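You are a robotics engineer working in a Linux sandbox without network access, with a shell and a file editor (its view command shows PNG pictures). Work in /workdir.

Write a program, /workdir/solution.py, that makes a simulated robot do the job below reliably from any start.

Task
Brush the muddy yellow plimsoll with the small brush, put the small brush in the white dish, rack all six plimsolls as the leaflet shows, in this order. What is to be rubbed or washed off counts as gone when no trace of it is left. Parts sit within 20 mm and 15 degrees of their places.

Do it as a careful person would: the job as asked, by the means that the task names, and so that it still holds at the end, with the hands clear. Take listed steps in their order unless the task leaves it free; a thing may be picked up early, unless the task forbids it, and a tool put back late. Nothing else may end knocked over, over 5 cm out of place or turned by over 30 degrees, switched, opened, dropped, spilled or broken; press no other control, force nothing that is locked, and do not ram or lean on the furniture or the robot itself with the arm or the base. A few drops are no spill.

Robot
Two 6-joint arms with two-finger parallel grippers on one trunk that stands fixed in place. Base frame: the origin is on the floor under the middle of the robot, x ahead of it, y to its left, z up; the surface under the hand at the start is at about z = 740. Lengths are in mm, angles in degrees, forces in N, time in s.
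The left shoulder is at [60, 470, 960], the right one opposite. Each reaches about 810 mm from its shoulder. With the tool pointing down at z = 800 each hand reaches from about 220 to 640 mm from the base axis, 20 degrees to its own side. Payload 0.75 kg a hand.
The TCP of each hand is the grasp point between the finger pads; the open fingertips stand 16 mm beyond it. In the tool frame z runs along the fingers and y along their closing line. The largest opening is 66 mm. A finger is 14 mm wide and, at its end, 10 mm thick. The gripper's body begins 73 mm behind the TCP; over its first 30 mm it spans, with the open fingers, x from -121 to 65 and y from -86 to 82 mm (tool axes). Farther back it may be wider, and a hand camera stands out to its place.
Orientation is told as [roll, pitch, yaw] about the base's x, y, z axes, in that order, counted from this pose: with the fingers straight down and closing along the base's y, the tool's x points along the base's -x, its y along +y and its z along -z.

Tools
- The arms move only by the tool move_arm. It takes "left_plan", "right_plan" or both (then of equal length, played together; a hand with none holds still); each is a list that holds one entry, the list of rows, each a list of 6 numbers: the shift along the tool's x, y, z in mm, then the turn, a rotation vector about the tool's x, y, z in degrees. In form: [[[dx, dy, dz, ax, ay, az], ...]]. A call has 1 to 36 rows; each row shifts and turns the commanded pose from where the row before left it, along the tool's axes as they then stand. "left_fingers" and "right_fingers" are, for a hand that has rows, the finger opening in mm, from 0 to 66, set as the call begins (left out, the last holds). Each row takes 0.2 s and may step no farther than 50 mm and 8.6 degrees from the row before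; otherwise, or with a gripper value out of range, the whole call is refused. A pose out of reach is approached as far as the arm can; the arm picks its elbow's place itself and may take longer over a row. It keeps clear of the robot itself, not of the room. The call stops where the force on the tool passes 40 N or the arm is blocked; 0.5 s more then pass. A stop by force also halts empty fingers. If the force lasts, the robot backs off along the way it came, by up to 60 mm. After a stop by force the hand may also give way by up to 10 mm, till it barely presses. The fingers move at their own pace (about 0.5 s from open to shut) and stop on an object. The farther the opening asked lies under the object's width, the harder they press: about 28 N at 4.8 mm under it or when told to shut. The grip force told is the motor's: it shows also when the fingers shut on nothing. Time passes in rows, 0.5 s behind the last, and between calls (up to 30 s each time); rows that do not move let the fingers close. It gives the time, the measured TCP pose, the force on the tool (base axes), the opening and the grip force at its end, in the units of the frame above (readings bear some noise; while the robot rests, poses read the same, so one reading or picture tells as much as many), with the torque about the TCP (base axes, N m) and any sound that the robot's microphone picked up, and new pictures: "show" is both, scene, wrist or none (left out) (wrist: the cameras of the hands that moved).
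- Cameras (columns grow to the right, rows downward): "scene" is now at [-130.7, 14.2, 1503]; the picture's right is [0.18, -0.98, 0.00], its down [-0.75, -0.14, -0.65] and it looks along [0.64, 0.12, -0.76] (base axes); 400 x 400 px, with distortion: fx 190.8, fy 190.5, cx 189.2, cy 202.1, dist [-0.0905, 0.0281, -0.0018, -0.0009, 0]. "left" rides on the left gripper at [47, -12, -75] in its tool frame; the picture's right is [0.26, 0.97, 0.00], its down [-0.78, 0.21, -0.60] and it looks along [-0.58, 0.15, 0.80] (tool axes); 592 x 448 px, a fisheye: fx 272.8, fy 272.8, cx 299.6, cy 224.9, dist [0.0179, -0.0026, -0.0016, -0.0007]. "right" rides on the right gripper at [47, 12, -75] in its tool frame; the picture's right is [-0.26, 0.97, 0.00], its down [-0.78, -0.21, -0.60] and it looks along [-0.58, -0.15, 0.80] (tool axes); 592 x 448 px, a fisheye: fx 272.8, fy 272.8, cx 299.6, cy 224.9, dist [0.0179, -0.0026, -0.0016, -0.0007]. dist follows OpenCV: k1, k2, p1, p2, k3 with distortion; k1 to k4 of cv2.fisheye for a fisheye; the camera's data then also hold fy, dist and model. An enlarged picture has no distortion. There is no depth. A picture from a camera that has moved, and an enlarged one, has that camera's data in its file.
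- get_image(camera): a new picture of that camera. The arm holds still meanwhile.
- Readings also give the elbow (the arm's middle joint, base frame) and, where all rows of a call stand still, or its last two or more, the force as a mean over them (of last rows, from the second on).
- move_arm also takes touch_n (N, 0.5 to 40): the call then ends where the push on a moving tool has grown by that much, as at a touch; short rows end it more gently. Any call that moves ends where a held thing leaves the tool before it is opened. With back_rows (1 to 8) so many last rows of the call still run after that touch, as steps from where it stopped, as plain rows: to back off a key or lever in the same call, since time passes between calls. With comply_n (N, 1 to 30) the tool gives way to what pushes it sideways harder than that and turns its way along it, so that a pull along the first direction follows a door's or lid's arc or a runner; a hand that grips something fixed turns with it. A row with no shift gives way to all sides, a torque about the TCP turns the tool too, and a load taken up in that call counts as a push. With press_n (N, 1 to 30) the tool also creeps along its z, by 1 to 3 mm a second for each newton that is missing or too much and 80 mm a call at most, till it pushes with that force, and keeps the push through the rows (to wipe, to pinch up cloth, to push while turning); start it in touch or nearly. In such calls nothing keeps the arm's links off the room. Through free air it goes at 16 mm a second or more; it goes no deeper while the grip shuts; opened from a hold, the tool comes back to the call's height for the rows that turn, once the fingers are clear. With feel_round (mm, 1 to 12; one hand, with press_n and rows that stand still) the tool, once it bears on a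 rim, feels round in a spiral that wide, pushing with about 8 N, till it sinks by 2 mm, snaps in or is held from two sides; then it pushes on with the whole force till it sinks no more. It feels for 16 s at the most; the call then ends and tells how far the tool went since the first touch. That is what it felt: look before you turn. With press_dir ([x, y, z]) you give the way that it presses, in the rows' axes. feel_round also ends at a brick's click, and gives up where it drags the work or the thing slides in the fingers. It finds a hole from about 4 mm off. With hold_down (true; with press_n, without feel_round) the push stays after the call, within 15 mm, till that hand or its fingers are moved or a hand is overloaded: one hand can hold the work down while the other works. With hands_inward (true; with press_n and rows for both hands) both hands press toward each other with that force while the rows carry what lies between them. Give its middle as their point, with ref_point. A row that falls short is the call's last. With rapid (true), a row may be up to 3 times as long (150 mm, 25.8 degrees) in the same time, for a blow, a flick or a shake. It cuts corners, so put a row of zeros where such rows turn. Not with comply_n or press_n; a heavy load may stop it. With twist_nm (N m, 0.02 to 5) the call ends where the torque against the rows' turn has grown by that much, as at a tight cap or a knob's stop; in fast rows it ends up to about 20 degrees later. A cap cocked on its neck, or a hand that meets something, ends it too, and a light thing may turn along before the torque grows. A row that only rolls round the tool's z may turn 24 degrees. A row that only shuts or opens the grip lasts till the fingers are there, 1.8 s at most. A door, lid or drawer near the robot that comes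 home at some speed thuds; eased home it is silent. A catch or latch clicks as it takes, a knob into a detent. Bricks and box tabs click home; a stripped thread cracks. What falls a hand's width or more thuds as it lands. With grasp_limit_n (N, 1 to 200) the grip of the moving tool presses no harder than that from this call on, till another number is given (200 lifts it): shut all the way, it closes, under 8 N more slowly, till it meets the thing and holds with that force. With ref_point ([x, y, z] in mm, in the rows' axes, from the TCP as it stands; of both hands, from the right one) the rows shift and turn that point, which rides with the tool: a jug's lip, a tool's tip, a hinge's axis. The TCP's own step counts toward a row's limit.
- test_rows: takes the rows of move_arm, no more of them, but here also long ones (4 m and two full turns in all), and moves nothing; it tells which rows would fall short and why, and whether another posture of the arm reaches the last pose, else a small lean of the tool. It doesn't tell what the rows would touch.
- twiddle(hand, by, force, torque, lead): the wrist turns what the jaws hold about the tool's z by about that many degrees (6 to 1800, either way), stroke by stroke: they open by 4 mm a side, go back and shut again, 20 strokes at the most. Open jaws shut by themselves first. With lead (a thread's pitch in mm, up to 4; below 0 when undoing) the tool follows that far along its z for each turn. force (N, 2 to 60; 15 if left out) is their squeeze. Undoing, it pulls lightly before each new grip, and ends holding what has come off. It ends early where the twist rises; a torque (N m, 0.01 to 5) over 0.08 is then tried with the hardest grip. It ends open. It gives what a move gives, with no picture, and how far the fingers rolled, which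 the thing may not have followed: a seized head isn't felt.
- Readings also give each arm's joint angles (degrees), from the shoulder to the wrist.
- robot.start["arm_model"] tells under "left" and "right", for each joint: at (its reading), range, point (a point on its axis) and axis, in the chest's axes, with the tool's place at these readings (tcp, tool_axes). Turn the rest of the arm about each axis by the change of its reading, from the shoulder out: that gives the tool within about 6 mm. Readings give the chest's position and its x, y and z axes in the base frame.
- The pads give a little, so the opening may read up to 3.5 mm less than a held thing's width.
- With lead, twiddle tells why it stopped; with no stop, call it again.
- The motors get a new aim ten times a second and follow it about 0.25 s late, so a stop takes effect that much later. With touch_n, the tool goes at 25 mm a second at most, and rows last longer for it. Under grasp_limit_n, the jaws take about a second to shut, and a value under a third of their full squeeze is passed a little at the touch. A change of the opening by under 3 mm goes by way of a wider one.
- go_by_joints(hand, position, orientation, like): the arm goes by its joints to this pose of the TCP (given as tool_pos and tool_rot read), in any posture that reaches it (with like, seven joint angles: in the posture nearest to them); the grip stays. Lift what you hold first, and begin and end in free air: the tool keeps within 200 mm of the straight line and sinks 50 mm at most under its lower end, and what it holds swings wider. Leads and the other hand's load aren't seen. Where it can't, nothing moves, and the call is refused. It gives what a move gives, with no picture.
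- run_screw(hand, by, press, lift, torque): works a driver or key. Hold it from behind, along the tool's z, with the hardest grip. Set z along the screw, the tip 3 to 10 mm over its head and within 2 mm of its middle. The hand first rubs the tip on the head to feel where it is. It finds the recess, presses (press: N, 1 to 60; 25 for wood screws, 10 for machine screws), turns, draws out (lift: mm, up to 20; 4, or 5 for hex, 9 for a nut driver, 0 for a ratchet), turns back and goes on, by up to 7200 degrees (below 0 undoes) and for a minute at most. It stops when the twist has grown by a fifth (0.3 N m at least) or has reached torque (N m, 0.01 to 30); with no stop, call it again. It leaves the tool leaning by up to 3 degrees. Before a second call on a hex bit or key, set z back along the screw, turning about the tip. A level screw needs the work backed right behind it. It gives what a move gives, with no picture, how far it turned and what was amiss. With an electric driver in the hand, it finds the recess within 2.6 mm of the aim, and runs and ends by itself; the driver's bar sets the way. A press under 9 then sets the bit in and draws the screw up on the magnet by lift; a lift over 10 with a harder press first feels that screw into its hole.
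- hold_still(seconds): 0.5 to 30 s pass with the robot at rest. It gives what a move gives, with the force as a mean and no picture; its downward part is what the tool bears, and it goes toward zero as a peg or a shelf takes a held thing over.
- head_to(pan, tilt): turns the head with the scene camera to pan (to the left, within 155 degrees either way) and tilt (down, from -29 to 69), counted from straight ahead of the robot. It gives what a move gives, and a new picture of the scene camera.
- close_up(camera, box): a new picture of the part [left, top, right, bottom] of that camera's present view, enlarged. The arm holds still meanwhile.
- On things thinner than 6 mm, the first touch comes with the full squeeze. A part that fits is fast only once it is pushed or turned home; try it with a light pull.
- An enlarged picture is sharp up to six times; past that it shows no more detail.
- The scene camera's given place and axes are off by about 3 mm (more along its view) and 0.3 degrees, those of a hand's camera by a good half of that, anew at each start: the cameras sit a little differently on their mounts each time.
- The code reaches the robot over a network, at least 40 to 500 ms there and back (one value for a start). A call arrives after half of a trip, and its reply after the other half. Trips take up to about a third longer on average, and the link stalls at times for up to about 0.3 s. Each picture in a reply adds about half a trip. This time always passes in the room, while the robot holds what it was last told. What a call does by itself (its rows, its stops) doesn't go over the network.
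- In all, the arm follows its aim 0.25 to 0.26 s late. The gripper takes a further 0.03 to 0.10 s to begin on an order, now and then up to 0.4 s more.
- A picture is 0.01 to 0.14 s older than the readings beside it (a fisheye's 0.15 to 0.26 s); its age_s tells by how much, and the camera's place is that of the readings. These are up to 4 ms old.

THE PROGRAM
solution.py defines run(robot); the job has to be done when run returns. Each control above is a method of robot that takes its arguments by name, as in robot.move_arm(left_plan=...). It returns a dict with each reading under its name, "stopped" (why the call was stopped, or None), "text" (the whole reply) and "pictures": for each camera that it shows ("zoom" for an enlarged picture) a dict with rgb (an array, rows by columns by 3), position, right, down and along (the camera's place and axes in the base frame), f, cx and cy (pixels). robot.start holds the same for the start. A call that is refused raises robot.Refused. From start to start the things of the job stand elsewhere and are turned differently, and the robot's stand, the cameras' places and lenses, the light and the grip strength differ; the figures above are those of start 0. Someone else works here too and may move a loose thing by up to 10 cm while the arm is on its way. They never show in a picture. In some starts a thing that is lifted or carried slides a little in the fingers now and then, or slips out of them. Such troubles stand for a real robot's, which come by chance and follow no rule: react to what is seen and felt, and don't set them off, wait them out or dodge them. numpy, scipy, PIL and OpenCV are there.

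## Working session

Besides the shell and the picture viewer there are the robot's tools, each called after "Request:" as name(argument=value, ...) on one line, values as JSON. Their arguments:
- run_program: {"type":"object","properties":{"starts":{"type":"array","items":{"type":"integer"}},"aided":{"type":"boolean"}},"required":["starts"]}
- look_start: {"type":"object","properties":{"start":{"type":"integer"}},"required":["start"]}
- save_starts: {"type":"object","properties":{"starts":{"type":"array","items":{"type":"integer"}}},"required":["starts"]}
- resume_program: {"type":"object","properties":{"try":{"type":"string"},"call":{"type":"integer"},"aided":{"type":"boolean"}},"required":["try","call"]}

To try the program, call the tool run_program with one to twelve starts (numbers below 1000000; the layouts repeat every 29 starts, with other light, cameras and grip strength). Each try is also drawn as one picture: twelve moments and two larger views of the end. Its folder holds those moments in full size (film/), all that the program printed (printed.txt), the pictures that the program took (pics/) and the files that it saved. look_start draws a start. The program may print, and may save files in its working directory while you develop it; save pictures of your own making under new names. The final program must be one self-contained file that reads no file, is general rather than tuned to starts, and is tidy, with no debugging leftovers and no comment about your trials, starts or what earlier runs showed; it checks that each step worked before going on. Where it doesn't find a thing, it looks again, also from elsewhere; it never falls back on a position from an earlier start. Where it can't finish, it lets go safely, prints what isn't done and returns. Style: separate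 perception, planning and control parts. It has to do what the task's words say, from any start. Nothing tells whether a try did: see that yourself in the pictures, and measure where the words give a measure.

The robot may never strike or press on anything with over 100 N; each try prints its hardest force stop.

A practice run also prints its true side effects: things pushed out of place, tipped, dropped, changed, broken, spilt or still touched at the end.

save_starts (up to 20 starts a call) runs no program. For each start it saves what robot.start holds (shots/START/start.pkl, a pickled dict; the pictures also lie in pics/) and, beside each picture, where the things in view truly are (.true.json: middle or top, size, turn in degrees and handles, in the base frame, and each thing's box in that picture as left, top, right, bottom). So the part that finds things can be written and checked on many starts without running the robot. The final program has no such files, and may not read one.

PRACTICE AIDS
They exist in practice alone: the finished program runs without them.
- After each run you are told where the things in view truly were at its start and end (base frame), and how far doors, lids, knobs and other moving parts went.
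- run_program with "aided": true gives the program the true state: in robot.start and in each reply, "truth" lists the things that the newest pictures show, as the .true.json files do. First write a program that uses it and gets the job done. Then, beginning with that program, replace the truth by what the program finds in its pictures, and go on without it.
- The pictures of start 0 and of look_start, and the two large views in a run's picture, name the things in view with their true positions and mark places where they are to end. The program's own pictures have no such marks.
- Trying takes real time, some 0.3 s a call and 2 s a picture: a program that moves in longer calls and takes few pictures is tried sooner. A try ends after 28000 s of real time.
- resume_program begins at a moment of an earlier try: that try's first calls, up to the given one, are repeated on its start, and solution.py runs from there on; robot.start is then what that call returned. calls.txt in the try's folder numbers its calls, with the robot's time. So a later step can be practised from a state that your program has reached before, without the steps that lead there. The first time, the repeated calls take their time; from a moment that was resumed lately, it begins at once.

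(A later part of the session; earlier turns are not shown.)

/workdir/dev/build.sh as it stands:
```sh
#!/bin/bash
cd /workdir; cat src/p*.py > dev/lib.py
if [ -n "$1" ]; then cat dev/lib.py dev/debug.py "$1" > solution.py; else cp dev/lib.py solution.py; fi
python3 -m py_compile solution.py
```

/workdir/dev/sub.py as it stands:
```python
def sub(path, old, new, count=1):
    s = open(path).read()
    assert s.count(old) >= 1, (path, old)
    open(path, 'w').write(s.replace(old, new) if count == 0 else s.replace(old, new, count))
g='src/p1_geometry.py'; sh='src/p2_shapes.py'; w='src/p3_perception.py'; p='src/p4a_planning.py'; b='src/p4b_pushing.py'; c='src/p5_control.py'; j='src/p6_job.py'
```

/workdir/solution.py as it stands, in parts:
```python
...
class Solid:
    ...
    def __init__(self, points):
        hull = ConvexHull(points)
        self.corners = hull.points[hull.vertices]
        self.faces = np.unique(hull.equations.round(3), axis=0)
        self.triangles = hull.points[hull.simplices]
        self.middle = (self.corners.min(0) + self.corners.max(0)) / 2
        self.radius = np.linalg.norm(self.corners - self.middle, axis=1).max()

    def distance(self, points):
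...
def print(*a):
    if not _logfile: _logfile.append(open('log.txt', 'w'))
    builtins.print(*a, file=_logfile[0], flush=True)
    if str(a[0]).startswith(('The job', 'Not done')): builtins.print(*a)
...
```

View /workdir/runs/047_start2992/film.png

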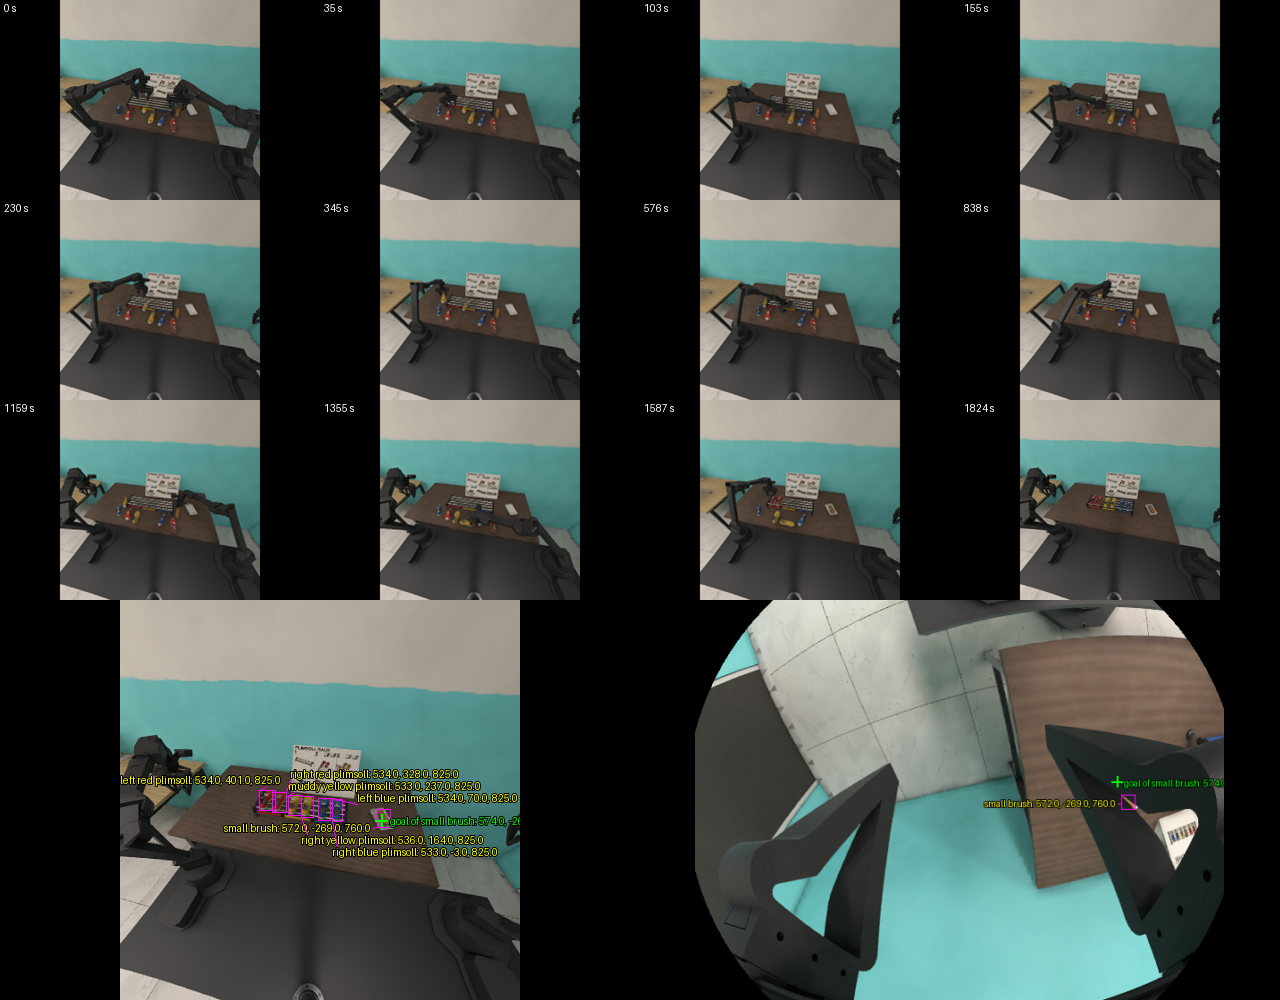

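View /workdir/dev/m.png

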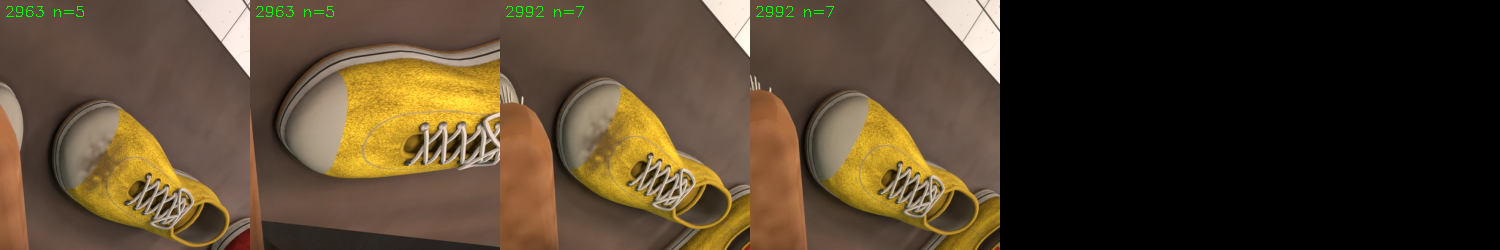

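```bash
cd /workdir && sed -n 1,100p src/p1_geometry.py; sed -n 1,330p src/p3_perception.py
```

```text
"""Brush the muddy plimsoll, put the brush in the dish, rack the six plimsolls.

The file has five parts:
  geometry    frames, the arm's kinematics and the shapes of the things
  perception  fits those shapes to pictures, and calibrates the arms by doing so
  planning    chooses grasps, stopping places, paths and brush strokes
  control     moves the arms and checks each step
  the job     the steps of the task, in their order
Lengths are in mm, angles in degrees; a pose is a 4 x 4 matrix.
"""
import heapq
import itertools
from contextlib import contextmanager
from dataclasses import dataclass, replace
from functools import partial, reduce

import cv2
import numpy as np
from numpy.lib.stride_tricks import sliding_window_view
from scipy import ndimage
from scipy.interpolate import PchipInterpolator, griddata
from scipy.spatial import ConvexHull
from scipy.spatial.transform import Rotation


class Trouble(Exception):
    """A step did not work; the message says what was seen or felt."""


# =============================================================================
# Geometry: frames
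# =============================================================================

X, Y, Z = 0, 1, 2
TABLE_Z = 740.0
HANDS = ("left", "right")


def other(hand):
    return HANDS[1 - HANDS.index(hand)]


def unit(v):
    return v / (np.linalg.norm(v, axis=-1, keepdims=True) + 1e-12)


def shift(x=0.0, y=0.0, z=0.0):
    pose = np.eye(4)
    pose[:3, 3] = x, y, z
    return pose


def turn(axis, degrees):
    c, s = np.cos(np.radians(degrees)), np.sin(np.radians(degrees))
    i, j = (axis + 1) % 3, (axis + 2) % 3
    pose = np.eye(4)
    pose[i, i], pose[i, j], pose[j, i], pose[j, j] = c, -s, s, c
    return pose


def flat(x, y, z, yaw):
    return shift(x, y, z) @ turn(Z, yaw)


def inverse(pose):
    out = np.eye(4)
    out[:3, :3] = pose[:3, :3].T
    out[:3, 3] = -pose[:3, :3].T @ pose[:3, 3]
    return out


def carry(pose, points):
    """The points of a frame, told in its parent frame."""
    return np.asarray(points, float) @ pose[:3, :3].T + pose[:3, 3]


def nudge(pose, step):
    """The pose shifted by step[:3] and turned about its origin by step[3:], in the parent's axes."""
    out = pose.copy()
    out[:3, :3] = cv2.Rodrigues(np.radians(step[3:]))[0] @ pose[:3, :3]
    out[:3, 3] += step[:3]
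    return out


def step_between(a, b):
    """The shift and rotation vector that lead from pose a to pose b, in a's axes."""
    between = inverse(a) @ b
    return np.r_[between[:3, 3], Rotation.from_matrix(between[:3, :3]).as_rotvec(degrees=True)]


def gap(a, b):
    """How far apart two poses are, in mm and in degrees."""
    step = step_between(a, b)
    return np.linalg.norm(step[:3]), np.linalg.norm(step[3:])


def blend(a, b, part):
    return a @ nudge(np.eye(4), step_between(a, b) * part)


# =============================================================================
# Perception: pictures
# =============================================================================

TABLE_COLOUR = np.array([100.0, 79.0, 65.0])
TABLE_TOP = grid(np.arange(200, 600, 9), np.arange(-400, 620, 9), [TABLE_Z])


def ramp(value, low, high):
    return np.clip((value - low) / (high - low), 0, 1).astype(np.float32)


def tints_of(rgb, table):
    """How much each pixel looks like each material, from 0 to 1, with the table's colour as white balance."""
    gain = TABLE_COLOUR / (table + 1)
    gain = np.clip(gain / gain[1], 0.87, 1.15) * np.clip(gain[1], 0.8, 1.3)
    r, g, b = np.moveaxis((cv2.GaussianBlur(rgb.astype(np.float32), (0, 0), 0.7) + 1) * gain, -1, 0)
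    value = np.maximum(np.maximum(r, g), b) + 25
    hue = (g - b) / np.maximum(r - b, 1)
    light = np.log(value).astype(np.float32)
    speckle = cv2.medianBlur(abs(light - cv2.GaussianBlur(light, (0, 0), 2)), 5)
    return {"red": ramp((r - np.maximum(g, b)) / value, 0.22, 0.58) * ramp(hue, 0.42, 0.3),
            "yellow": ramp((np.minimum(r, g) - b) / value, 0.15, 0.6),
            "blue": ramp((b - np.maximum(r, g)) / value, 0, 0.33),
            "steel": ramp((g - r) / value, -0.13, 0.02) * ramp(g, 0, 110),
            "wood": ramp((r - b) / (value - 9), 0.345, 0.5) * ramp(abs(hue - 0.44), 0.24, 0.14),
            "bristle": ramp(speckle / (np.median(speckle) + 0.002), 1.3, 3.5) * ramp((r - b) / value, 0.36, 0.28),
            "white": ramp(np.minimum(np.minimum(r, g), b), 90, 160)}


def sample(image, pixels, outside=0):
    """An image's values at any array of pixel positions."""
    flat_pixels = pixels.reshape(-1, 2).astype(np.float32)
    padded = np.pad(flat_pixels, ((0, -len(flat_pixels) % 512 + 512), (0, 0))).reshape(-1, 512, 2)
    values = cv2.remap(image, padded, None, cv2.INTER_LINEAR, borderValue=outside)
    return values.reshape(-1, *image.shape[2:])[:len(flat_pixels)].reshape(pixels.shape[:-1] + image.shape[2:])


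def pose_read(reply, hand):
    pose = shift(*reply[f"{hand}_tool_pos"])
    pose[:3, :3] = Rotation.from_euler("xyz", reply[f"{hand}_tool_rot"], degrees=True).as_matrix()
    return pose @ POINTING_DOWN


class Stance:
    """What the motors of one arm read."""

    def __init__(self, reply, hand):
        self.tool = pose_read(reply, hand)
        self.opening = float(reply[f"{hand}_gripper_width"])
        self.force = np.array(reply[f"{hand}_ft_force"], float)
        self.joints = np.delete(np.array(reply[f"{hand}_joint angles"], float), 2)
        finer = joints_for(hand, self.tool)
        if finer is not None and abs(finer - self.joints).max() < 0.5:
            self.joints = finer
        self.remainder = inverse(tool_at(hand, self.joints)) @ self.tool


class View:
    """One picture, its lens, and how the arms stood when it was taken."""

    def __init__(self, camera, picture, stances):
        self.camera, self.rgb, self.stances = camera, picture["rgb"], dict(stances)
        self.pose = shift(*picture["position"])
        self.pose[:3, :3] = np.array([picture["right"], picture["down"], picture["along"]]).T
        self.focal = np.array([picture["f"], picture.get("fy", picture["f"])])
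        self.centre = np.array([picture["cx"], picture["cy"]])
        self.fisheye = picture.get("model") == "fisheye"
        self.distortion = picture.get("dist")
        self.tints, self.covered = None, None

    def pixels(self, points):
        """Where points, told in the camera's frame, show in the picture."""
        xy, depth, k = points[..., :2], points[..., 2:], self.distortion
        if self.fisheye:
            off = np.linalg.norm(xy, axis=-1, keepdims=True) + 1e-9
            angle = np.arctan2(off, depth)
            return xy / off * angle * np.polyval([*k[3::-1], 1], angle ** 2) * self.focal + self.centre
        xy = xy / np.maximum(depth, 1e-3)
        if k is not None:
            xy = xy * np.polyval([k[1], k[0], 1], (xy ** 2).sum(-1, keepdims=True))
        return xy * self.focal + self.centre

    def cover(self, parts):
        """Blank out the robot's own parts, given as (pose in the camera's frame, solid)."""
        mask = np.zeros(self.rgb.shape[:2], np.uint8)
        for pose, solid in parts:
            corners = carry(pose, solid.corners)
            points = np.vstack([corners, (corners[:, None] / 2 + corners / 2).reshape(-1, 3)])
            points = points[unit(points)[:, Z] > (0.0 if self.fisheye else 0.3)]
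            if len(points) > 2:
                outline = cv2.convexHull(np.clip(self.pixels(points), -9000, 9000).astype(np.int32))
                cv2.fillConvexPoly(mask, outline, 1)
        if self.fisheye:
            rows, columns = np.indices(mask.shape)
            mask[np.hypot(columns - self.centre[X], rows - self.centre[Y]) > 1.06 * self.focal[X]] = 1
        self.covered = cv2.dilate(mask, np.ones((7, 7))).astype(np.float32)

    def find_edges(self, tint, points, outward, along, radius):
        """Seek the fall of a tint across expected edges: (in sight, found, pixels, directions)."""
        at = self.pixels(points)
        tangent = unit(self.pixels(points + unit(along) / 2) - at)
        normal = tangent[:, ::-1] * (-1, 1)
        normal *= np.sign((normal * (self.pixels(points + unit(outward) / 2) - at)).sum(1))[:, None]
        steps = np.arange(-radius - 3, radius + 4)
        line = at[:, None] + normal[:, None] * steps[:, None]
        value, covered = sample(self.tints[tint], line), sample(self.covered, line, 1) > 0
        fall = (value[:, 1:-5] / 2 + value[:, 2:-4] - value[:, 4:-2] - value[:, 5:-1] / 2) / 1.5
        fall[covered[:, 1:-5] | covered[:, 5:-1]] = 0
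        steps = steps[3:-3]
        best = np.clip(np.argmax(fall * (1 - 0.4 * (steps / radius) ** 2), 1), 1, len(steps) - 2)
        before, peak, after = (fall[np.arange(len(at)), best + k] for k in (-1, 0, 1))
        offset = steps[best] + np.clip((before - after) / 2 / np.minimum(before - 2 * peak + after, -1e-6), -1, 1)
        in_sight = ~covered[:, radius + 1:radius + 6].any(1)
        return in_sight, in_sight & (peak > 0.25), at + normal * offset[:, None], normal

    def score(self, marks, poses):
        """How well the picture bears out a shape's marks, for each of many poses in the camera's frame."""
        total = 0
        for tint, weight, points in marks:
            placed = np.einsum("nij,mj->nmi", poses[:, :3, :3], points) + poses[:, None, :3, 3]
            total = total + weight * sample(self.tints[tint], self.pixels(placed)).mean(1)
        return total


# =============================================================================
# Perception: the model of the room
# =============================================================================

LEVELS = (TABLE_Z, TABLE_Z + RACK.TOP)


@dataclass
class Thing:
    name: str
    shape: object
    anchor: np.ndarray      # rough pose, in the base frame or, while held, in the tool's
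    hand: str = None        # the hand that holds it
    loose: bool = False     # it has slid or swung so far that it may fall


@dataclass
class Fit:
    """The outcome of fitting the model to a picture."""
    values: np.ndarray
    spread: np.ndarray
    counts: dict            # per thing: outline points found, and expected in sight

    def share(self, name):
        found, expected = self.counts.get(name, (0, 0))
        return found / max(expected, 1)

    def shows(self, name, least=0.55, points=22):
        return self.counts.get(name, (0, 0))[0] >= points and self.share(name) > least

    def lacks(self, name):
        return self.counts.get(name, (0, 0))[1] >= 40 and self.share(name) < 0.4


class World:
    """A Kalman filter over the things' poses, the scene camera's mount and the arms' errors.

    An arm has 18 values: joint offsets, the pose of its shoulder and of its camera's mount.
    """

    ARM_SPREAD = [1, 0.7, 0.7, 3, 3, 2] + [9, 6, 4, 0.5, 0.5, 0.5] + [1.7, 1.7, 1.5, 0.2, 0.2, 0.2]
    SCENE_SPREAD = [3, 3, 5, 0.35, 0.35, 0.35]
    JITTER = [0.5, 0.5, 0.5, 0.12, 0.12, 0.12]
    UNKNOWN, FOUND, LET_GO = [15, 15, 0.4, 0.3, 0.3, 12], [4, 4, 0.6, 0.5, 0.5, 4], [4, 4, 2, 1, 1, 4]
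    IN_HAND, NUDGED, SHOVED = [5, 1.5, 5, 3, 8, 3], [2.5, 2.5, 0, 0, 0, 2.5], [7, 7, 0, 0, 0, 6]
    DRIFT, SLIDE, LYING = [0.3, 0.3, 0, 0, 0, 0.3], [2, 0.3, 2, 0.7, 4, 0.7], [0, 0, 2, 4, 4, 0]
    FALLEN, ASKEW = [12, 12, 12, 14, 14, 12], [5, 5, 5, 3, 3, 3]
    SCATTER = np.random.default_rng(0).normal(size=(250, 6)) * FALLEN

    def __init__(self):
        self.values, self.spread = np.zeros(0), np.zeros((0, 0))
        self.slots, self.things, self.stances = {}, {}, {}
        self.ground, self.mounts, self.last_seen, self.fallen = None, {}, {}, set()
        self.reset("jitter", self.JITTER)
        self.reset("scene", self.SCENE_SPREAD)
        for hand in HANDS:
            self.reset(hand, self.ARM_SPREAD)

    def reset(self, name, spread):
        if name not in self.slots:
            self.slots[name] = np.arange(len(spread)) + len(self.values)
            self.values, self.spread = np.pad(self.values, (0, len(spread))), np.pad(self.spread, (0, len(spread)))
        slot = self.slots[name]
        self.values[slot] = self.spread[slot] = self.spread[:, slot] = 0
        self.spread[slot, slot] = np.square(spread)

    def put(self, name, shape, anchor, spread, hand=None):
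        self.things[name] = Thing(name, shape, anchor, hand)
        self.reset(name, np.maximum(spread, self.LYING) if isinstance(shape, Tipped) else spread)

    def note_ground(self):
        """The table, which stands square to the robot, is known to reach as far as things stand on it."""
        corners = np.vstack([carry(pose, solid.corners) for pose, solid in self.solids(self.things)])
        self.ground = box(*np.c_[corners.min(0), corners.max(0)][:2], (0, 2 * TABLE_Z))

    @contextmanager
    def supposing(self, name, shape, pose, spread=FOUND, hand=None):
        """Let a thing be somewhere for a moment, to try a guess or to plan ahead."""
        saved = self.values.copy(), self.spread.copy(), dict(self.slots), dict(self.things)
        self.put(name, shape, pose, spread, hand)
        try:
            yield
        finally:
            self.values, self.spread, self.slots, self.things = saved

    def loosen(self, name, spread):
        """The thing may have moved by about so much."""
        self.spread[self.slots[name], self.slots[name]] += np.square(spread)

    def forget(self, name, fallen=False):
        """A thing is no longer where it was; one that may have fallen can lie in any way."""
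        if name in TIPPED and (fallen or not self.stands(name)):
            self.fallen.add(name)
        self.last_seen[name] = self.pose(name)[:3, 3]
        del self.things[name]

    def stands(self, name):
        """Whether a thing is held upright or stands level; a shoe that has fallen into the dish does not."""
        thing, pose = self.things[name], self.pose(name)
        if thing.hand or thing.shape is not SHAPES[name]:
            return thing.shape is SHAPES[name]
        if name in PLIMSOLLS and "dish" in self.things:
            footprint = carry(inverse(self.pose("dish")) @ pose, thing.shape.skin) * (1, 1, 0)
            if DISH.solids[0].distance(footprint + (0, 0, 1)).min() < 0 and pose[Z, 3] > TABLE_Z + 3:
                return False
        return tilt_of(pose) < 9

    def caught(self, name):
        """Whether a shoe is under the rack, whose rails are too low for its heel."""
        skin = carry(inverse(self.pose("rack")) @ self.pose(name), self.things[name].shape.skin)
        return name in PLIMSOLLS and not self.things[name].hand and RACK.cage.distance(skin).min() < 0

    def held_by(self, hand):
        return next((name for name, thing in self.things.items() if thing.hand == hand), None)

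    # ---- poses

    def shoulder_error(self, hand, values):
        return nudge(SHOULDER[hand], values[self.slots[hand]][6:12]) @ inverse(SHOULDER[hand])

    def tool_for(self, hand, joints, values=None):
        """Where the tool truly is when the joints read so."""
        values = self.values if values is None else values
        return self.shoulder_error(hand, values) @ tool_at(hand, joints + values[self.slots[hand]][:6])

    def joints_for(self, hand, tool):
        """What the joints have to read for the tool to be truly there, or None."""
        joints = joints_for(hand, inverse(self.shoulder_error(hand, self.values)) @ tool)
        return None if joints is None else joints - self.values[self.slots[hand]][:6]

    def tool(self, hand, stances=None, values=None):
        stance = (stances or self.stances)[hand]
        return self.tool_for(hand, stance.joints, values) @ stance.remainder

    def grip(self, name, values=None):
        """A thing's pose in its parent frame: the tool's while held, else the base's."""
        return nudge(self.things[name].anchor, (self.values if values is None else values)[self.slots[name]])

    def pose(self, name, stances=None, values=None):
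        hand, pose = self.things[name].hand, self.grip(name, values)
        return self.tool(hand, stances, values) @ pose if hand else pose

    def camera(self, view, values=None):
        values = self.values if values is None else values
        pose = view.pose
        if view.camera in HANDS:
            mount = inverse(view.stances[view.camera].tool) @ pose
            pose = self.tool(view.camera, view.stances, values) @ nudge(mount, values[self.slots[view.camera]][12:])
        else:
            pose = pose @ nudge(np.eye(4), values[self.slots["scene"]])
        return nudge(pose, values[self.slots["jitter"]])

    def solids(self, names, stances=None, values=None):
        poses = {name: self.pose(name, stances, values) for name in names}
        return [(poses[name], solid) for name in names for solid in self.things[name].shape.solids]

    def arm_solids(self, hand, stances=None):
        stance, tool = (stances or self.stances)[hand], self.tool(hand, stances)
        return (finger_solids(tool, stance.opening) + [(tool, solid) for solid in HAND_BODY]
                + [(link, ARM_LINK) for link in arm_frames(hand, stance.joints)[:2]])

    def view(self, camera, picture):
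        view = View(camera, picture, self.stances)
        self.reset("jitter", self.JITTER)
        parts = []
        for hand in HANDS:
            solids = self.arm_solids(hand)
            parts += solids[:len(FINGERS)] if hand == camera or camera in HANDS and self.held_by(hand) else solids
        to_camera = inverse(self.camera(view))
        view.cover([(to_camera @ pose, solid) for pose, solid in parts])
        view.tints = tints_of(view.rgb, self.table_colour(view))
        return view

    def unhidden(self, view, points, names):
        """Those of the points that none of the named things hides from the camera."""
        eye = self.camera(view)[:3, 3]
        for pose, solid in self.solids(names, view.stances):
            points = points[~solid.hides(carry(inverse(pose), eye), carry(inverse(pose), points))]
        return points

    def table_colour(self, view):
        """The colour of the bare table in a picture."""
        camera = self.camera(view)
        points = TABLE_TOP[(TABLE_TOP - camera[:3, 3]) @ camera[:3, Z] > 0]
        points = points[sample(view.covered, view.pixels(carry(inverse(camera), points)), 1) == 0]
        points = self.unhidden(view, points[::len(points) // 600 + 1], self.things)
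        if len(points) < 12:
            return TABLE_COLOUR
        return np.median(sample(view.rgb, view.pixels(carry(inverse(camera), points))), axis=0)

    # ---- fitting

    def seen_from(self, view, names, values):
        to_camera = inverse(self.camera(view, values))
        return np.array([to_camera @ self.pose(name, view.stances, values) for name in names])

    def match(self, view, name, values, radius, solids):
        """A thing's outline points with the edges found for them, and how many should be in sight."""
        local = self.seen_from(view, [name], values)[0]
        pose, eye = self.pose(name, view.stances, values), self.camera(view, values)[:3, 3]
        rows, expected = [], 0
        for tint, points, outward, along in self.things[name].shape.edges(inverse(local)[:3, 3]):
            in_sight, found, pixels, normals = view.find_edges(
                tint, carry(local, points), outward @ local[:3, :3].T, along @ local[:3, :3].T, radius)
            placed = carry(pose, points)
```

```bash
cd /workdir && sed -n 330,600p src/p3_perception.py; cat dev/toes2.py
```

```text
            placed = carry(pose, points)
            for back, solid in solids:
                if in_sight.any():
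                    in_sight[in_sight] = ~solid.hides(carry(back, eye), carry(back, placed[in_sight]), 1.5)
            rows.append(np.c_[points, pixels, normals][found & in_sight])
            expected += int(in_sight.sum())
        return np.vstack(rows), expected

    def fit(self, view, names, radii, start=None):
        """Fit the cameras' errors and the named things to the picture's edges; changes nothing."""
        values = self.values.copy() if start is None else start
        prior = np.linalg.inv(self.spread)
        arms = {view.camera} | {self.things[name].hand for name in names} - {None}
        free = np.concatenate([self.slots[key] for key in ("jitter", *arms, *names)])
        for radius in radii:
            solids = {name: [(inverse(pose), solid) for pose, solid in self.solids([name], view.stances, values)]
                      for name in self.things}
            matches = [self.match(view, name, values, radius,
                                  [s for key in solids if key != name for s in solids[key]]) for name in names]
            rows = np.vstack([found for found, _ in matches])
            owner = np.repeat(np.arange(len(names)), [len(found) for found, _ in matches])
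            points, pixels, normals = np.c_[rows[:, :3], np.ones(len(rows))], rows[:, 3:5], rows[:, 5:]
            poses = self.seen_from(view, names, values)
            changes = np.array([self.seen_from(view, names, values + 0.01 * (np.arange(len(values)) == k)) - poses
                                for k in free]) / 0.01
            local = np.einsum("nij,nj->ni", poses[owner, :3], points)
            at = view.pixels(local)
            slope = np.stack([((view.pixels(local + 0.01 * e) - at) * normals).sum(1) / 0.01 for e in np.eye(3)], 1)
            jacobian = np.zeros((len(rows), len(values)))
            jacobian[:, free] = np.einsum("ni,knij,nj->nk", slope, changes[:, owner, :3], points)
            grain = np.hypot(1.0, 0.6 * view.focal[X] / np.linalg.norm(local, axis=1))
            misses, step = ((at - pixels) * normals).sum(1), np.zeros(len(values))
            for _ in range(4):
                left = misses + jacobian @ step
                weight = 1 / (1 + (left / (grain * radius / 4)) ** 2) / (2.5 * grain) ** 2
                information = prior + jacobian.T @ (jacobian * weight[:, None])
                step = -np.linalg.solve(information, jacobian.T @ (weight * misses) + prior @ (values - self.values))
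            values = values + step
        good = abs(misses + jacobian @ step) < 1.3 * grain
        counts = {name: (int(good[owner == k].sum()), matches[k][1]) for k, name in enumerate(names)}
        return Fit(values, np.linalg.inv(information), counts)

    def accept(self, fit):
        self.values, self.spread = fit.values, (fit.spread + fit.spread.T) / 2

    def observe(self, view, radii=(10, 7, 5, 4), start=None):
        """Take in a picture; things that it does not bear out are left as they were."""
        for name, thing in self.things.items():
            if thing.shape is not RACK:
                self.loosen(name, self.SLIDE if thing.hand else self.DRIFT)
        first = self.fit(view, list(self.things), radii, start)
        sound = [name for name in self.things if first.share(name) > 0.45]
        if sound:
            values = first.values.copy()
            for name in set(self.things) - set(sound):
                values[self.slots[name]] = self.values[self.slots[name]]
            second = self.fit(view, sound, radii[-2:], values)
            if sum(second.counts[name][0] for name in sound) >= 40:
                self.accept(second)
            first.counts.update(second.counts)
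        return first

    def calibrate(self, view):
        """Take in a hand's picture while its camera may still be degrees off; tells if that worked."""
        names = [name for name, thing in self.things.items() if thing.shape is not LEAFLET]
        camera, angles = self.camera(view), np.arange(-10, 10.1, 1.25)
        turns = [np.r_[0, 0, 0, camera[:3, :3] @ (a, b, c)] for a in angles for b in angles for c in (-4, 0, 4)]
        to_camera = np.array([inverse(nudge(camera, step)) for step in turns])
        scores = sum(view.score(self.things[name].shape.marks, to_camera @ self.pose(name, view.stances))
                     for name in names)
        start = self.values.copy()
        start[self.slots["jitter"]] = turns[np.argmax(scores)]
        trial = self.fit(view, names, (18, 14, 10, 7, 5, 4), start)
        found, expected = np.sum(list(trial.counts.values()), axis=0)
        if found < 150 or found < 0.55 * expected:
            return False
        self.observe(view, (5, 4), trial.values)
        return True

    # ---- searching

    def guesses(self, view, name, shape, level, overlap=12, count=5):
        """The likeliest poses of a shape in the free room on a level."""
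        tint, anchor = shape.anchor
        camera = self.camera(view)
        to_camera = inverse(camera)
        xs, ys = np.meshgrid(np.arange(120, 1000, 6.0), np.arange(-700, 850, 6.0))
        spots = np.c_[xs.ravel(), ys.ravel(), np.full(xs.size, level + anchor[Z])]
        strength = sample(cv2.dilate(view.tints[tint], np.ones((3, 3))), view.pixels(carry(to_camera, spots)))
        spots = spots[(strength > 0.45) & (unit(camera[:3, 3] - spots)[:, Z] > 0.4)]
        spots = self.unhidden(view, spots, self.others(name))
        spots = spots[::len(spots) // 2000 + 1]
        poses, scores = [], []
        for yaw in shape.yaws if len(spots) else ():
            turned = np.tile(turn(Z, yaw), (len(spots), 1, 1))
            turned[:, :3, 3] += spots - carry(turn(Z, yaw), anchor)
            poses.append(turned)
            scores.append(view.score(shape.marks, to_camera @ turned))
        if not poses:
            return []
        poses, scores, best = np.concatenate(poses), np.concatenate(scores), []
        for _ in range(12 * count):
            pose = poses[np.argmax(scores)]
            if len(best) == count or scores.max() < 0.15:
                break
            free = self.vacant(name, shape, pose, overlap)
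            best += [pose] * free
            near = np.linalg.norm(poses[:, :3, 3] - pose[:3, 3], axis=1) < (25 if free else 10)
            alike = poses[:, :3, X] @ pose[:3, X]
            scores[near & ((abs(alike) if isinstance(shape, Slab) else alike) > 0.5)] = 0
        return best

    def try_at(self, view, name, shape, pose, spread=UNKNOWN, hand=None):
        """The pose that a thing settles to from a guess, and its Fit; changes nothing."""
        with self.supposing(name, shape, pose, spread, hand):
            fit = self.fit(view, [name], (14, 10, 7, 5, 4))
            return self.grip(name, fit.values), fit

    def try_in_all(self, views, name, shape, pose, spread):
        """The same from several pictures together; the Fit counts the points in them all."""
        for radius in (14, 14, 10, 7, 5, 4):
            with self.supposing(name, shape, pose, spread):
                fits = [self.revisit(view, name, [radius]) for view in views]
                pose = self.grip(name)
        return pose, replace(fits[-1], counts={name: np.sum([fit.counts[name] for fit in fits], axis=0)})

    def revisit(self, view, name, radii):
        """Take in what an earlier picture shows of one thing."""
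        self.reset("jitter", self.JITTER)
        fit = self.fit(view, [name], radii)
        self.accept(fit)
        return fit

    def likeness(self, views, shape, poses):
        """How well several pictures bear out a shape's marks at each pose, less a cost for being in the table."""
        sunk = TABLE_Z - (poses[:, Z, :3] @ shape.skin.T).min(1) - poses[:, Z, 3]
        return (np.mean([view.score(shape.marks, inverse(self.camera(view)) @ poses) for view in views], axis=0)
                - np.maximum(sunk - 3, 0) / 50)

    def leaning_guesses(self, views, name, shape, count=5):
        """The likeliest poses of a shape that may lean any way, scattered round the level ones."""
        rough, best = [], []
        for pose in (pose for view in views for pose in self.places_for(view, name, shape, 30)):
            for size in (1.2, 0.7, 0.4):
                poses = np.array([pose] + [nudge(pose, step * size) for step in self.SCATTER])
                scores = self.likeness(views, shape, poses)
                pose = poses[np.argmax(scores)]
            rough.append((scores.max(), pose))
        for _, pose in sorted(rough, key=lambda entry: -entry[0]):
            if self.vacant(name, shape, pose, 18) and all(np.dot(gap(pose, taken), (1, 0.5)) > 16 for taken in best):
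                best.append(pose)
        return best[:count]

    def others(self, name):
        return [key for key in self.things if key != name]

    def over_rack(self, pose):
        return "rack" in self.things and (
            abs((inverse(self.pose("rack")) @ pose)[:2, 3]) < (RACK.HALF_DEPTH + 10, RACK.HALF_WIDTH + 10)).all()

    def vacant(self, name, shape, pose, overlap):
        """Whether a thing can rest there: not in mid-air, and not where another known thing is."""
        points = carry(pose, np.vstack([np.vstack([solid.middle, solid.corners]) for solid in shape.solids]))
        if points[:, Z].min() > TABLE_Z + RACK.TOP / 2 + 10 and not self.over_rack(pose):
            return False
        return all(solid.distance(carry(inverse(place), points)).min() > -overlap
                   for place, solid in self.solids(self.others(name)))

    def places_for(self, view, name, shape, overlap=12):
        """The likeliest poses of a shape on the table and, for what can be carried, on the rack."""
        return [pose for level in (LEVELS if name in TIPPED else [TABLE_Z])
                for pose in self.guesses(view, name, shape, level, overlap)]

    def search(self, view, name, least):
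        """Seek an upright thing all over a picture; enters it if that share of its outline is borne out."""
        to_camera, shape, found = inverse(self.camera(view)), SHAPES[name], []
        for guess in self.places_for(view, name, shape):
            pose, fit = self.try_at(view, name, shape, guess)
            if fit.shows(name, least, 32) and self.vacant(name, shape, pose, 7):
                found.append((fit.share(name) + view.score(shape.marks, to_camera @ [pose])[0] / 3, pose))
        if found:
            self.put(name, shape, max(found, key=lambda entry: entry[0])[1], self.FOUND)
            self.accept(self.fit(view, [name], (5, 4)))
        return bool(found)

    def search_fallen(self, views, name):
        """Seek a thing that may lean on another, or lie on its side or its back, in several pictures together."""
        found = []
        for shape in [SHAPES[name], *TIPPED[name]]:
            for guess in self.leaning_guesses(views, name, shape):
                free, fit = self.try_in_all(views, name, shape, guess, self.FALLEN)
                trials = [(free, fit, self.ASKEW, -0.06)]
                for level in LEVELS:
                    if tilt_of(free) < 18 and abs(free[Z, 3] - level) < 10:
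                        pose = flat(*free[:2, 3], level, yaw_of(free))
                        trials.append((*self.try_in_all(views, name, shape, pose, self.FOUND), self.FOUND, 0))
                for pose, fit, spread, doubt in trials:
                    likeness = self.likeness(views, shape, pose[None])[0]
                    if (fit.shows(name, 0.66, 70) and likeness > 0.25 and tilt_of(pose) < 55
                            and self.vacant(name, shape, pose, 9)):
                        merit = fit.share(name) + likeness / 4 + doubt - tilt_of(pose) / 600
                        found.append((merit, shape, pose, spread))
        if found:
            self.put(name, *max(found, key=lambda entry: entry[0])[1:])
            self.fallen.discard(name)
            for view in views:
                self.revisit(view, name, (5, 4))

    def search_near(self, view, name, least):
        """Seek a thing that has been shoved along the table, or has slid or swung between the fingers.

        Little of a held thing shows, so a long slide has to be borne out better than a short one.
        """
        thing, grip, best = self.things[name], self.grip(name), None
        if thing.hand:
            moves = grid(np.arange(-30, 31, 6), (-6, 0, 6, 12), np.arange(-84, 85, 7))
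            poses = np.array([shift(x, 0, z) @ turn(Y, swing) @ grip for x, z, swing in moves])
            parent, spread = self.tool(thing.hand), self.IN_HAND
        else:
            moves = grid(np.arange(-42, 43, 6), np.arange(-42, 43, 6), np.arange(-40, 41, 8))
            poses = np.array([shift(x, y) @ grip @ turn(Z, yaw) for x, y, yaw in moves])
            parent, spread = np.eye(4), self.FOUND
        scores = view.score(thing.shape.marks, inverse(self.camera(view)) @ parent @ poses)
        for _ in range(6):
            k = np.argmax(scores)
            scores[np.linalg.norm(moves - moves[k], axis=1) < 13] = -np.inf
            pose, fit = self.try_at(view, name, thing.shape, poses[k], spread, thing.hand)
            doubt = min(gap(grip, pose)[0] / 170, 0.12) if thing.hand else 0
            if fit.shows(name, least + doubt):
                best, least = pose, fit.share(name) - doubt
        if best is not None:
            self.put(name, thing.shape, best, spread, thing.hand)
        return best is not None

    def follow(self, view, name):
        """Take in a picture, and seek a thing round about if it fits poorly where it was thought to be."""
        fit = self.observe(view)
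        if fit.share(name) < 0.74 and self.search_near(view, name, max(fit.share(name) + 0.13, 0.62)):
            fit = self.observe(view)
        return fit

    # ---- mud

    def mud(self, view, name):
        """How blotchy a shoe's white toe cap is, beyond smooth shading: 1 can just be told from clean."""
        shoe = self.things[name].shape
        x, y = np.meshgrid(np.arange(52, 72, 0.25), np.arange(-22, 22, 0.25))
        points = np.stack([x, y, griddata(shoe.toe[:, :2], shoe.toe[:, Z], (x, y), fill_value=13)], -1)
        toe = sample(view.rgb[..., 1], view.pixels(carry(self.seen_from(view, [name], self.values)[0], points)))
        cap = (x > 58) & (np.hypot(x - 54, y + 3 * shoe.side) < 13)
        light, x, y = np.log(cv2.GaussianBlur(toe.astype(np.float32), (0, 0), 2.5) + 4)[cap], x[cap] - 60, y[cap]
        shading = np.c_[np.ones_like(x), x, y, x * x, x * y, y * y]
        return np.std(light - shading @ np.linalg.lstsq(shading, light, rcond=None)[0]) / 0.022

"""First and last hand close-up of each clean run."""
import sys, glob, json, cv2, numpy as np
tiles=[]
for d in sorted(sum((glob.glob(f'runs/{a}*') for a in sys.argv[1:]), [])):
    zs=[]
    for f in sorted(glob.glob(d+'/pics/*_zoom.json')):
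        j=json.load(open(f))
        pos=j.get('position') or j.get('pos')
        if pos[2]<1300: zs.append(f.replace('.json','.png'))
    for f in (zs[:1]+zs[-1:] if zs else [None,None]):
        im=cv2.resize(cv2.imread(f),(250,250),interpolation=cv2.INTER_AREA) if f else np.zeros((250,250,3),np.uint8)
        g=np.percentile(im,99); im=np.clip(im*(245/max(g,1)),0,255).astype(np.uint8)
        cv2.putText(im,d.split('start')[1]+f' n={len(zs)}',(4,16),0,0.5,(0,255,0),1); tiles.append(im)
while len(tiles)%6: tiles.append(tiles[0]*0)
cv2.imwrite('dev/m.png',np.vstack([np.hstack(tiles[k:k+6]) for k in range(0,len(tiles),6)]))
```

```bash
cd /workdir && ./dev/build.sh && python3 - <<'E'
import ast,re,collections
src=open('solution.py').read();tree=ast.parse(src)
words=collections.Counter(re.findall(r'[A-Za-z_]\w*',src))
for n in ast.walk(tree):
    names=[]
    if isinstance(n,(ast.FunctionDef,ast.ClassDef)): names=[n.name]
    elif isinstance(n,ast.Name) and isinstance(n.ctx,ast.Store): names=[n.id]
    elif isinstance(n,ast.Attribute) and isinstance(n.ctx,ast.Store):
        if not any(isinstance(m,ast.Attribute) and m.attr==n.attr and isinstance(m.ctx,ast.Load) for m in ast.walk(tree)): print('attr never read',n.attr,n.lineno)
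    elif isinstance(n,ast.alias): names=[n.asname or n.name]
    for k in names:
        if words[k]<2: print('unused',k,getattr(n,'lineno',0))
print([i+1 for i,l in enumerate(src.splitlines()) if len(l)>120], len(src.splitlines()))
print(re.findall(r'.*(?:open\(|pickle|truth|imwrite|print\().*',src))
E
```

```text
attr never read radius 122
attr never read force 569
[] 2638
['            print(f"the {name} has slipped out of the {hand} hand")', '                print("trouble:", trouble)', '            print("Not done:", "; ".join(title for title, _ in steps[done:]))', '    print("The job is done.")']
```

```bash
cd /workdir && python3 - <<'E'
exec(open('dev/sub.py').read())
sub(g,"        self.radius = np.linalg.norm(self.corners - self.middle, axis=1).max()\n","")
sub(w,'''        self.force = np.array(reply[f"{hand}_ft_force"], float)\n''',"")
E
./dev/build.sh && grep -n '\.radius\|\.force\b' solution.py; python3 -c "import solution; print('ok')"; cp solution.py bak/solution_048.py
```

```text
ok
```

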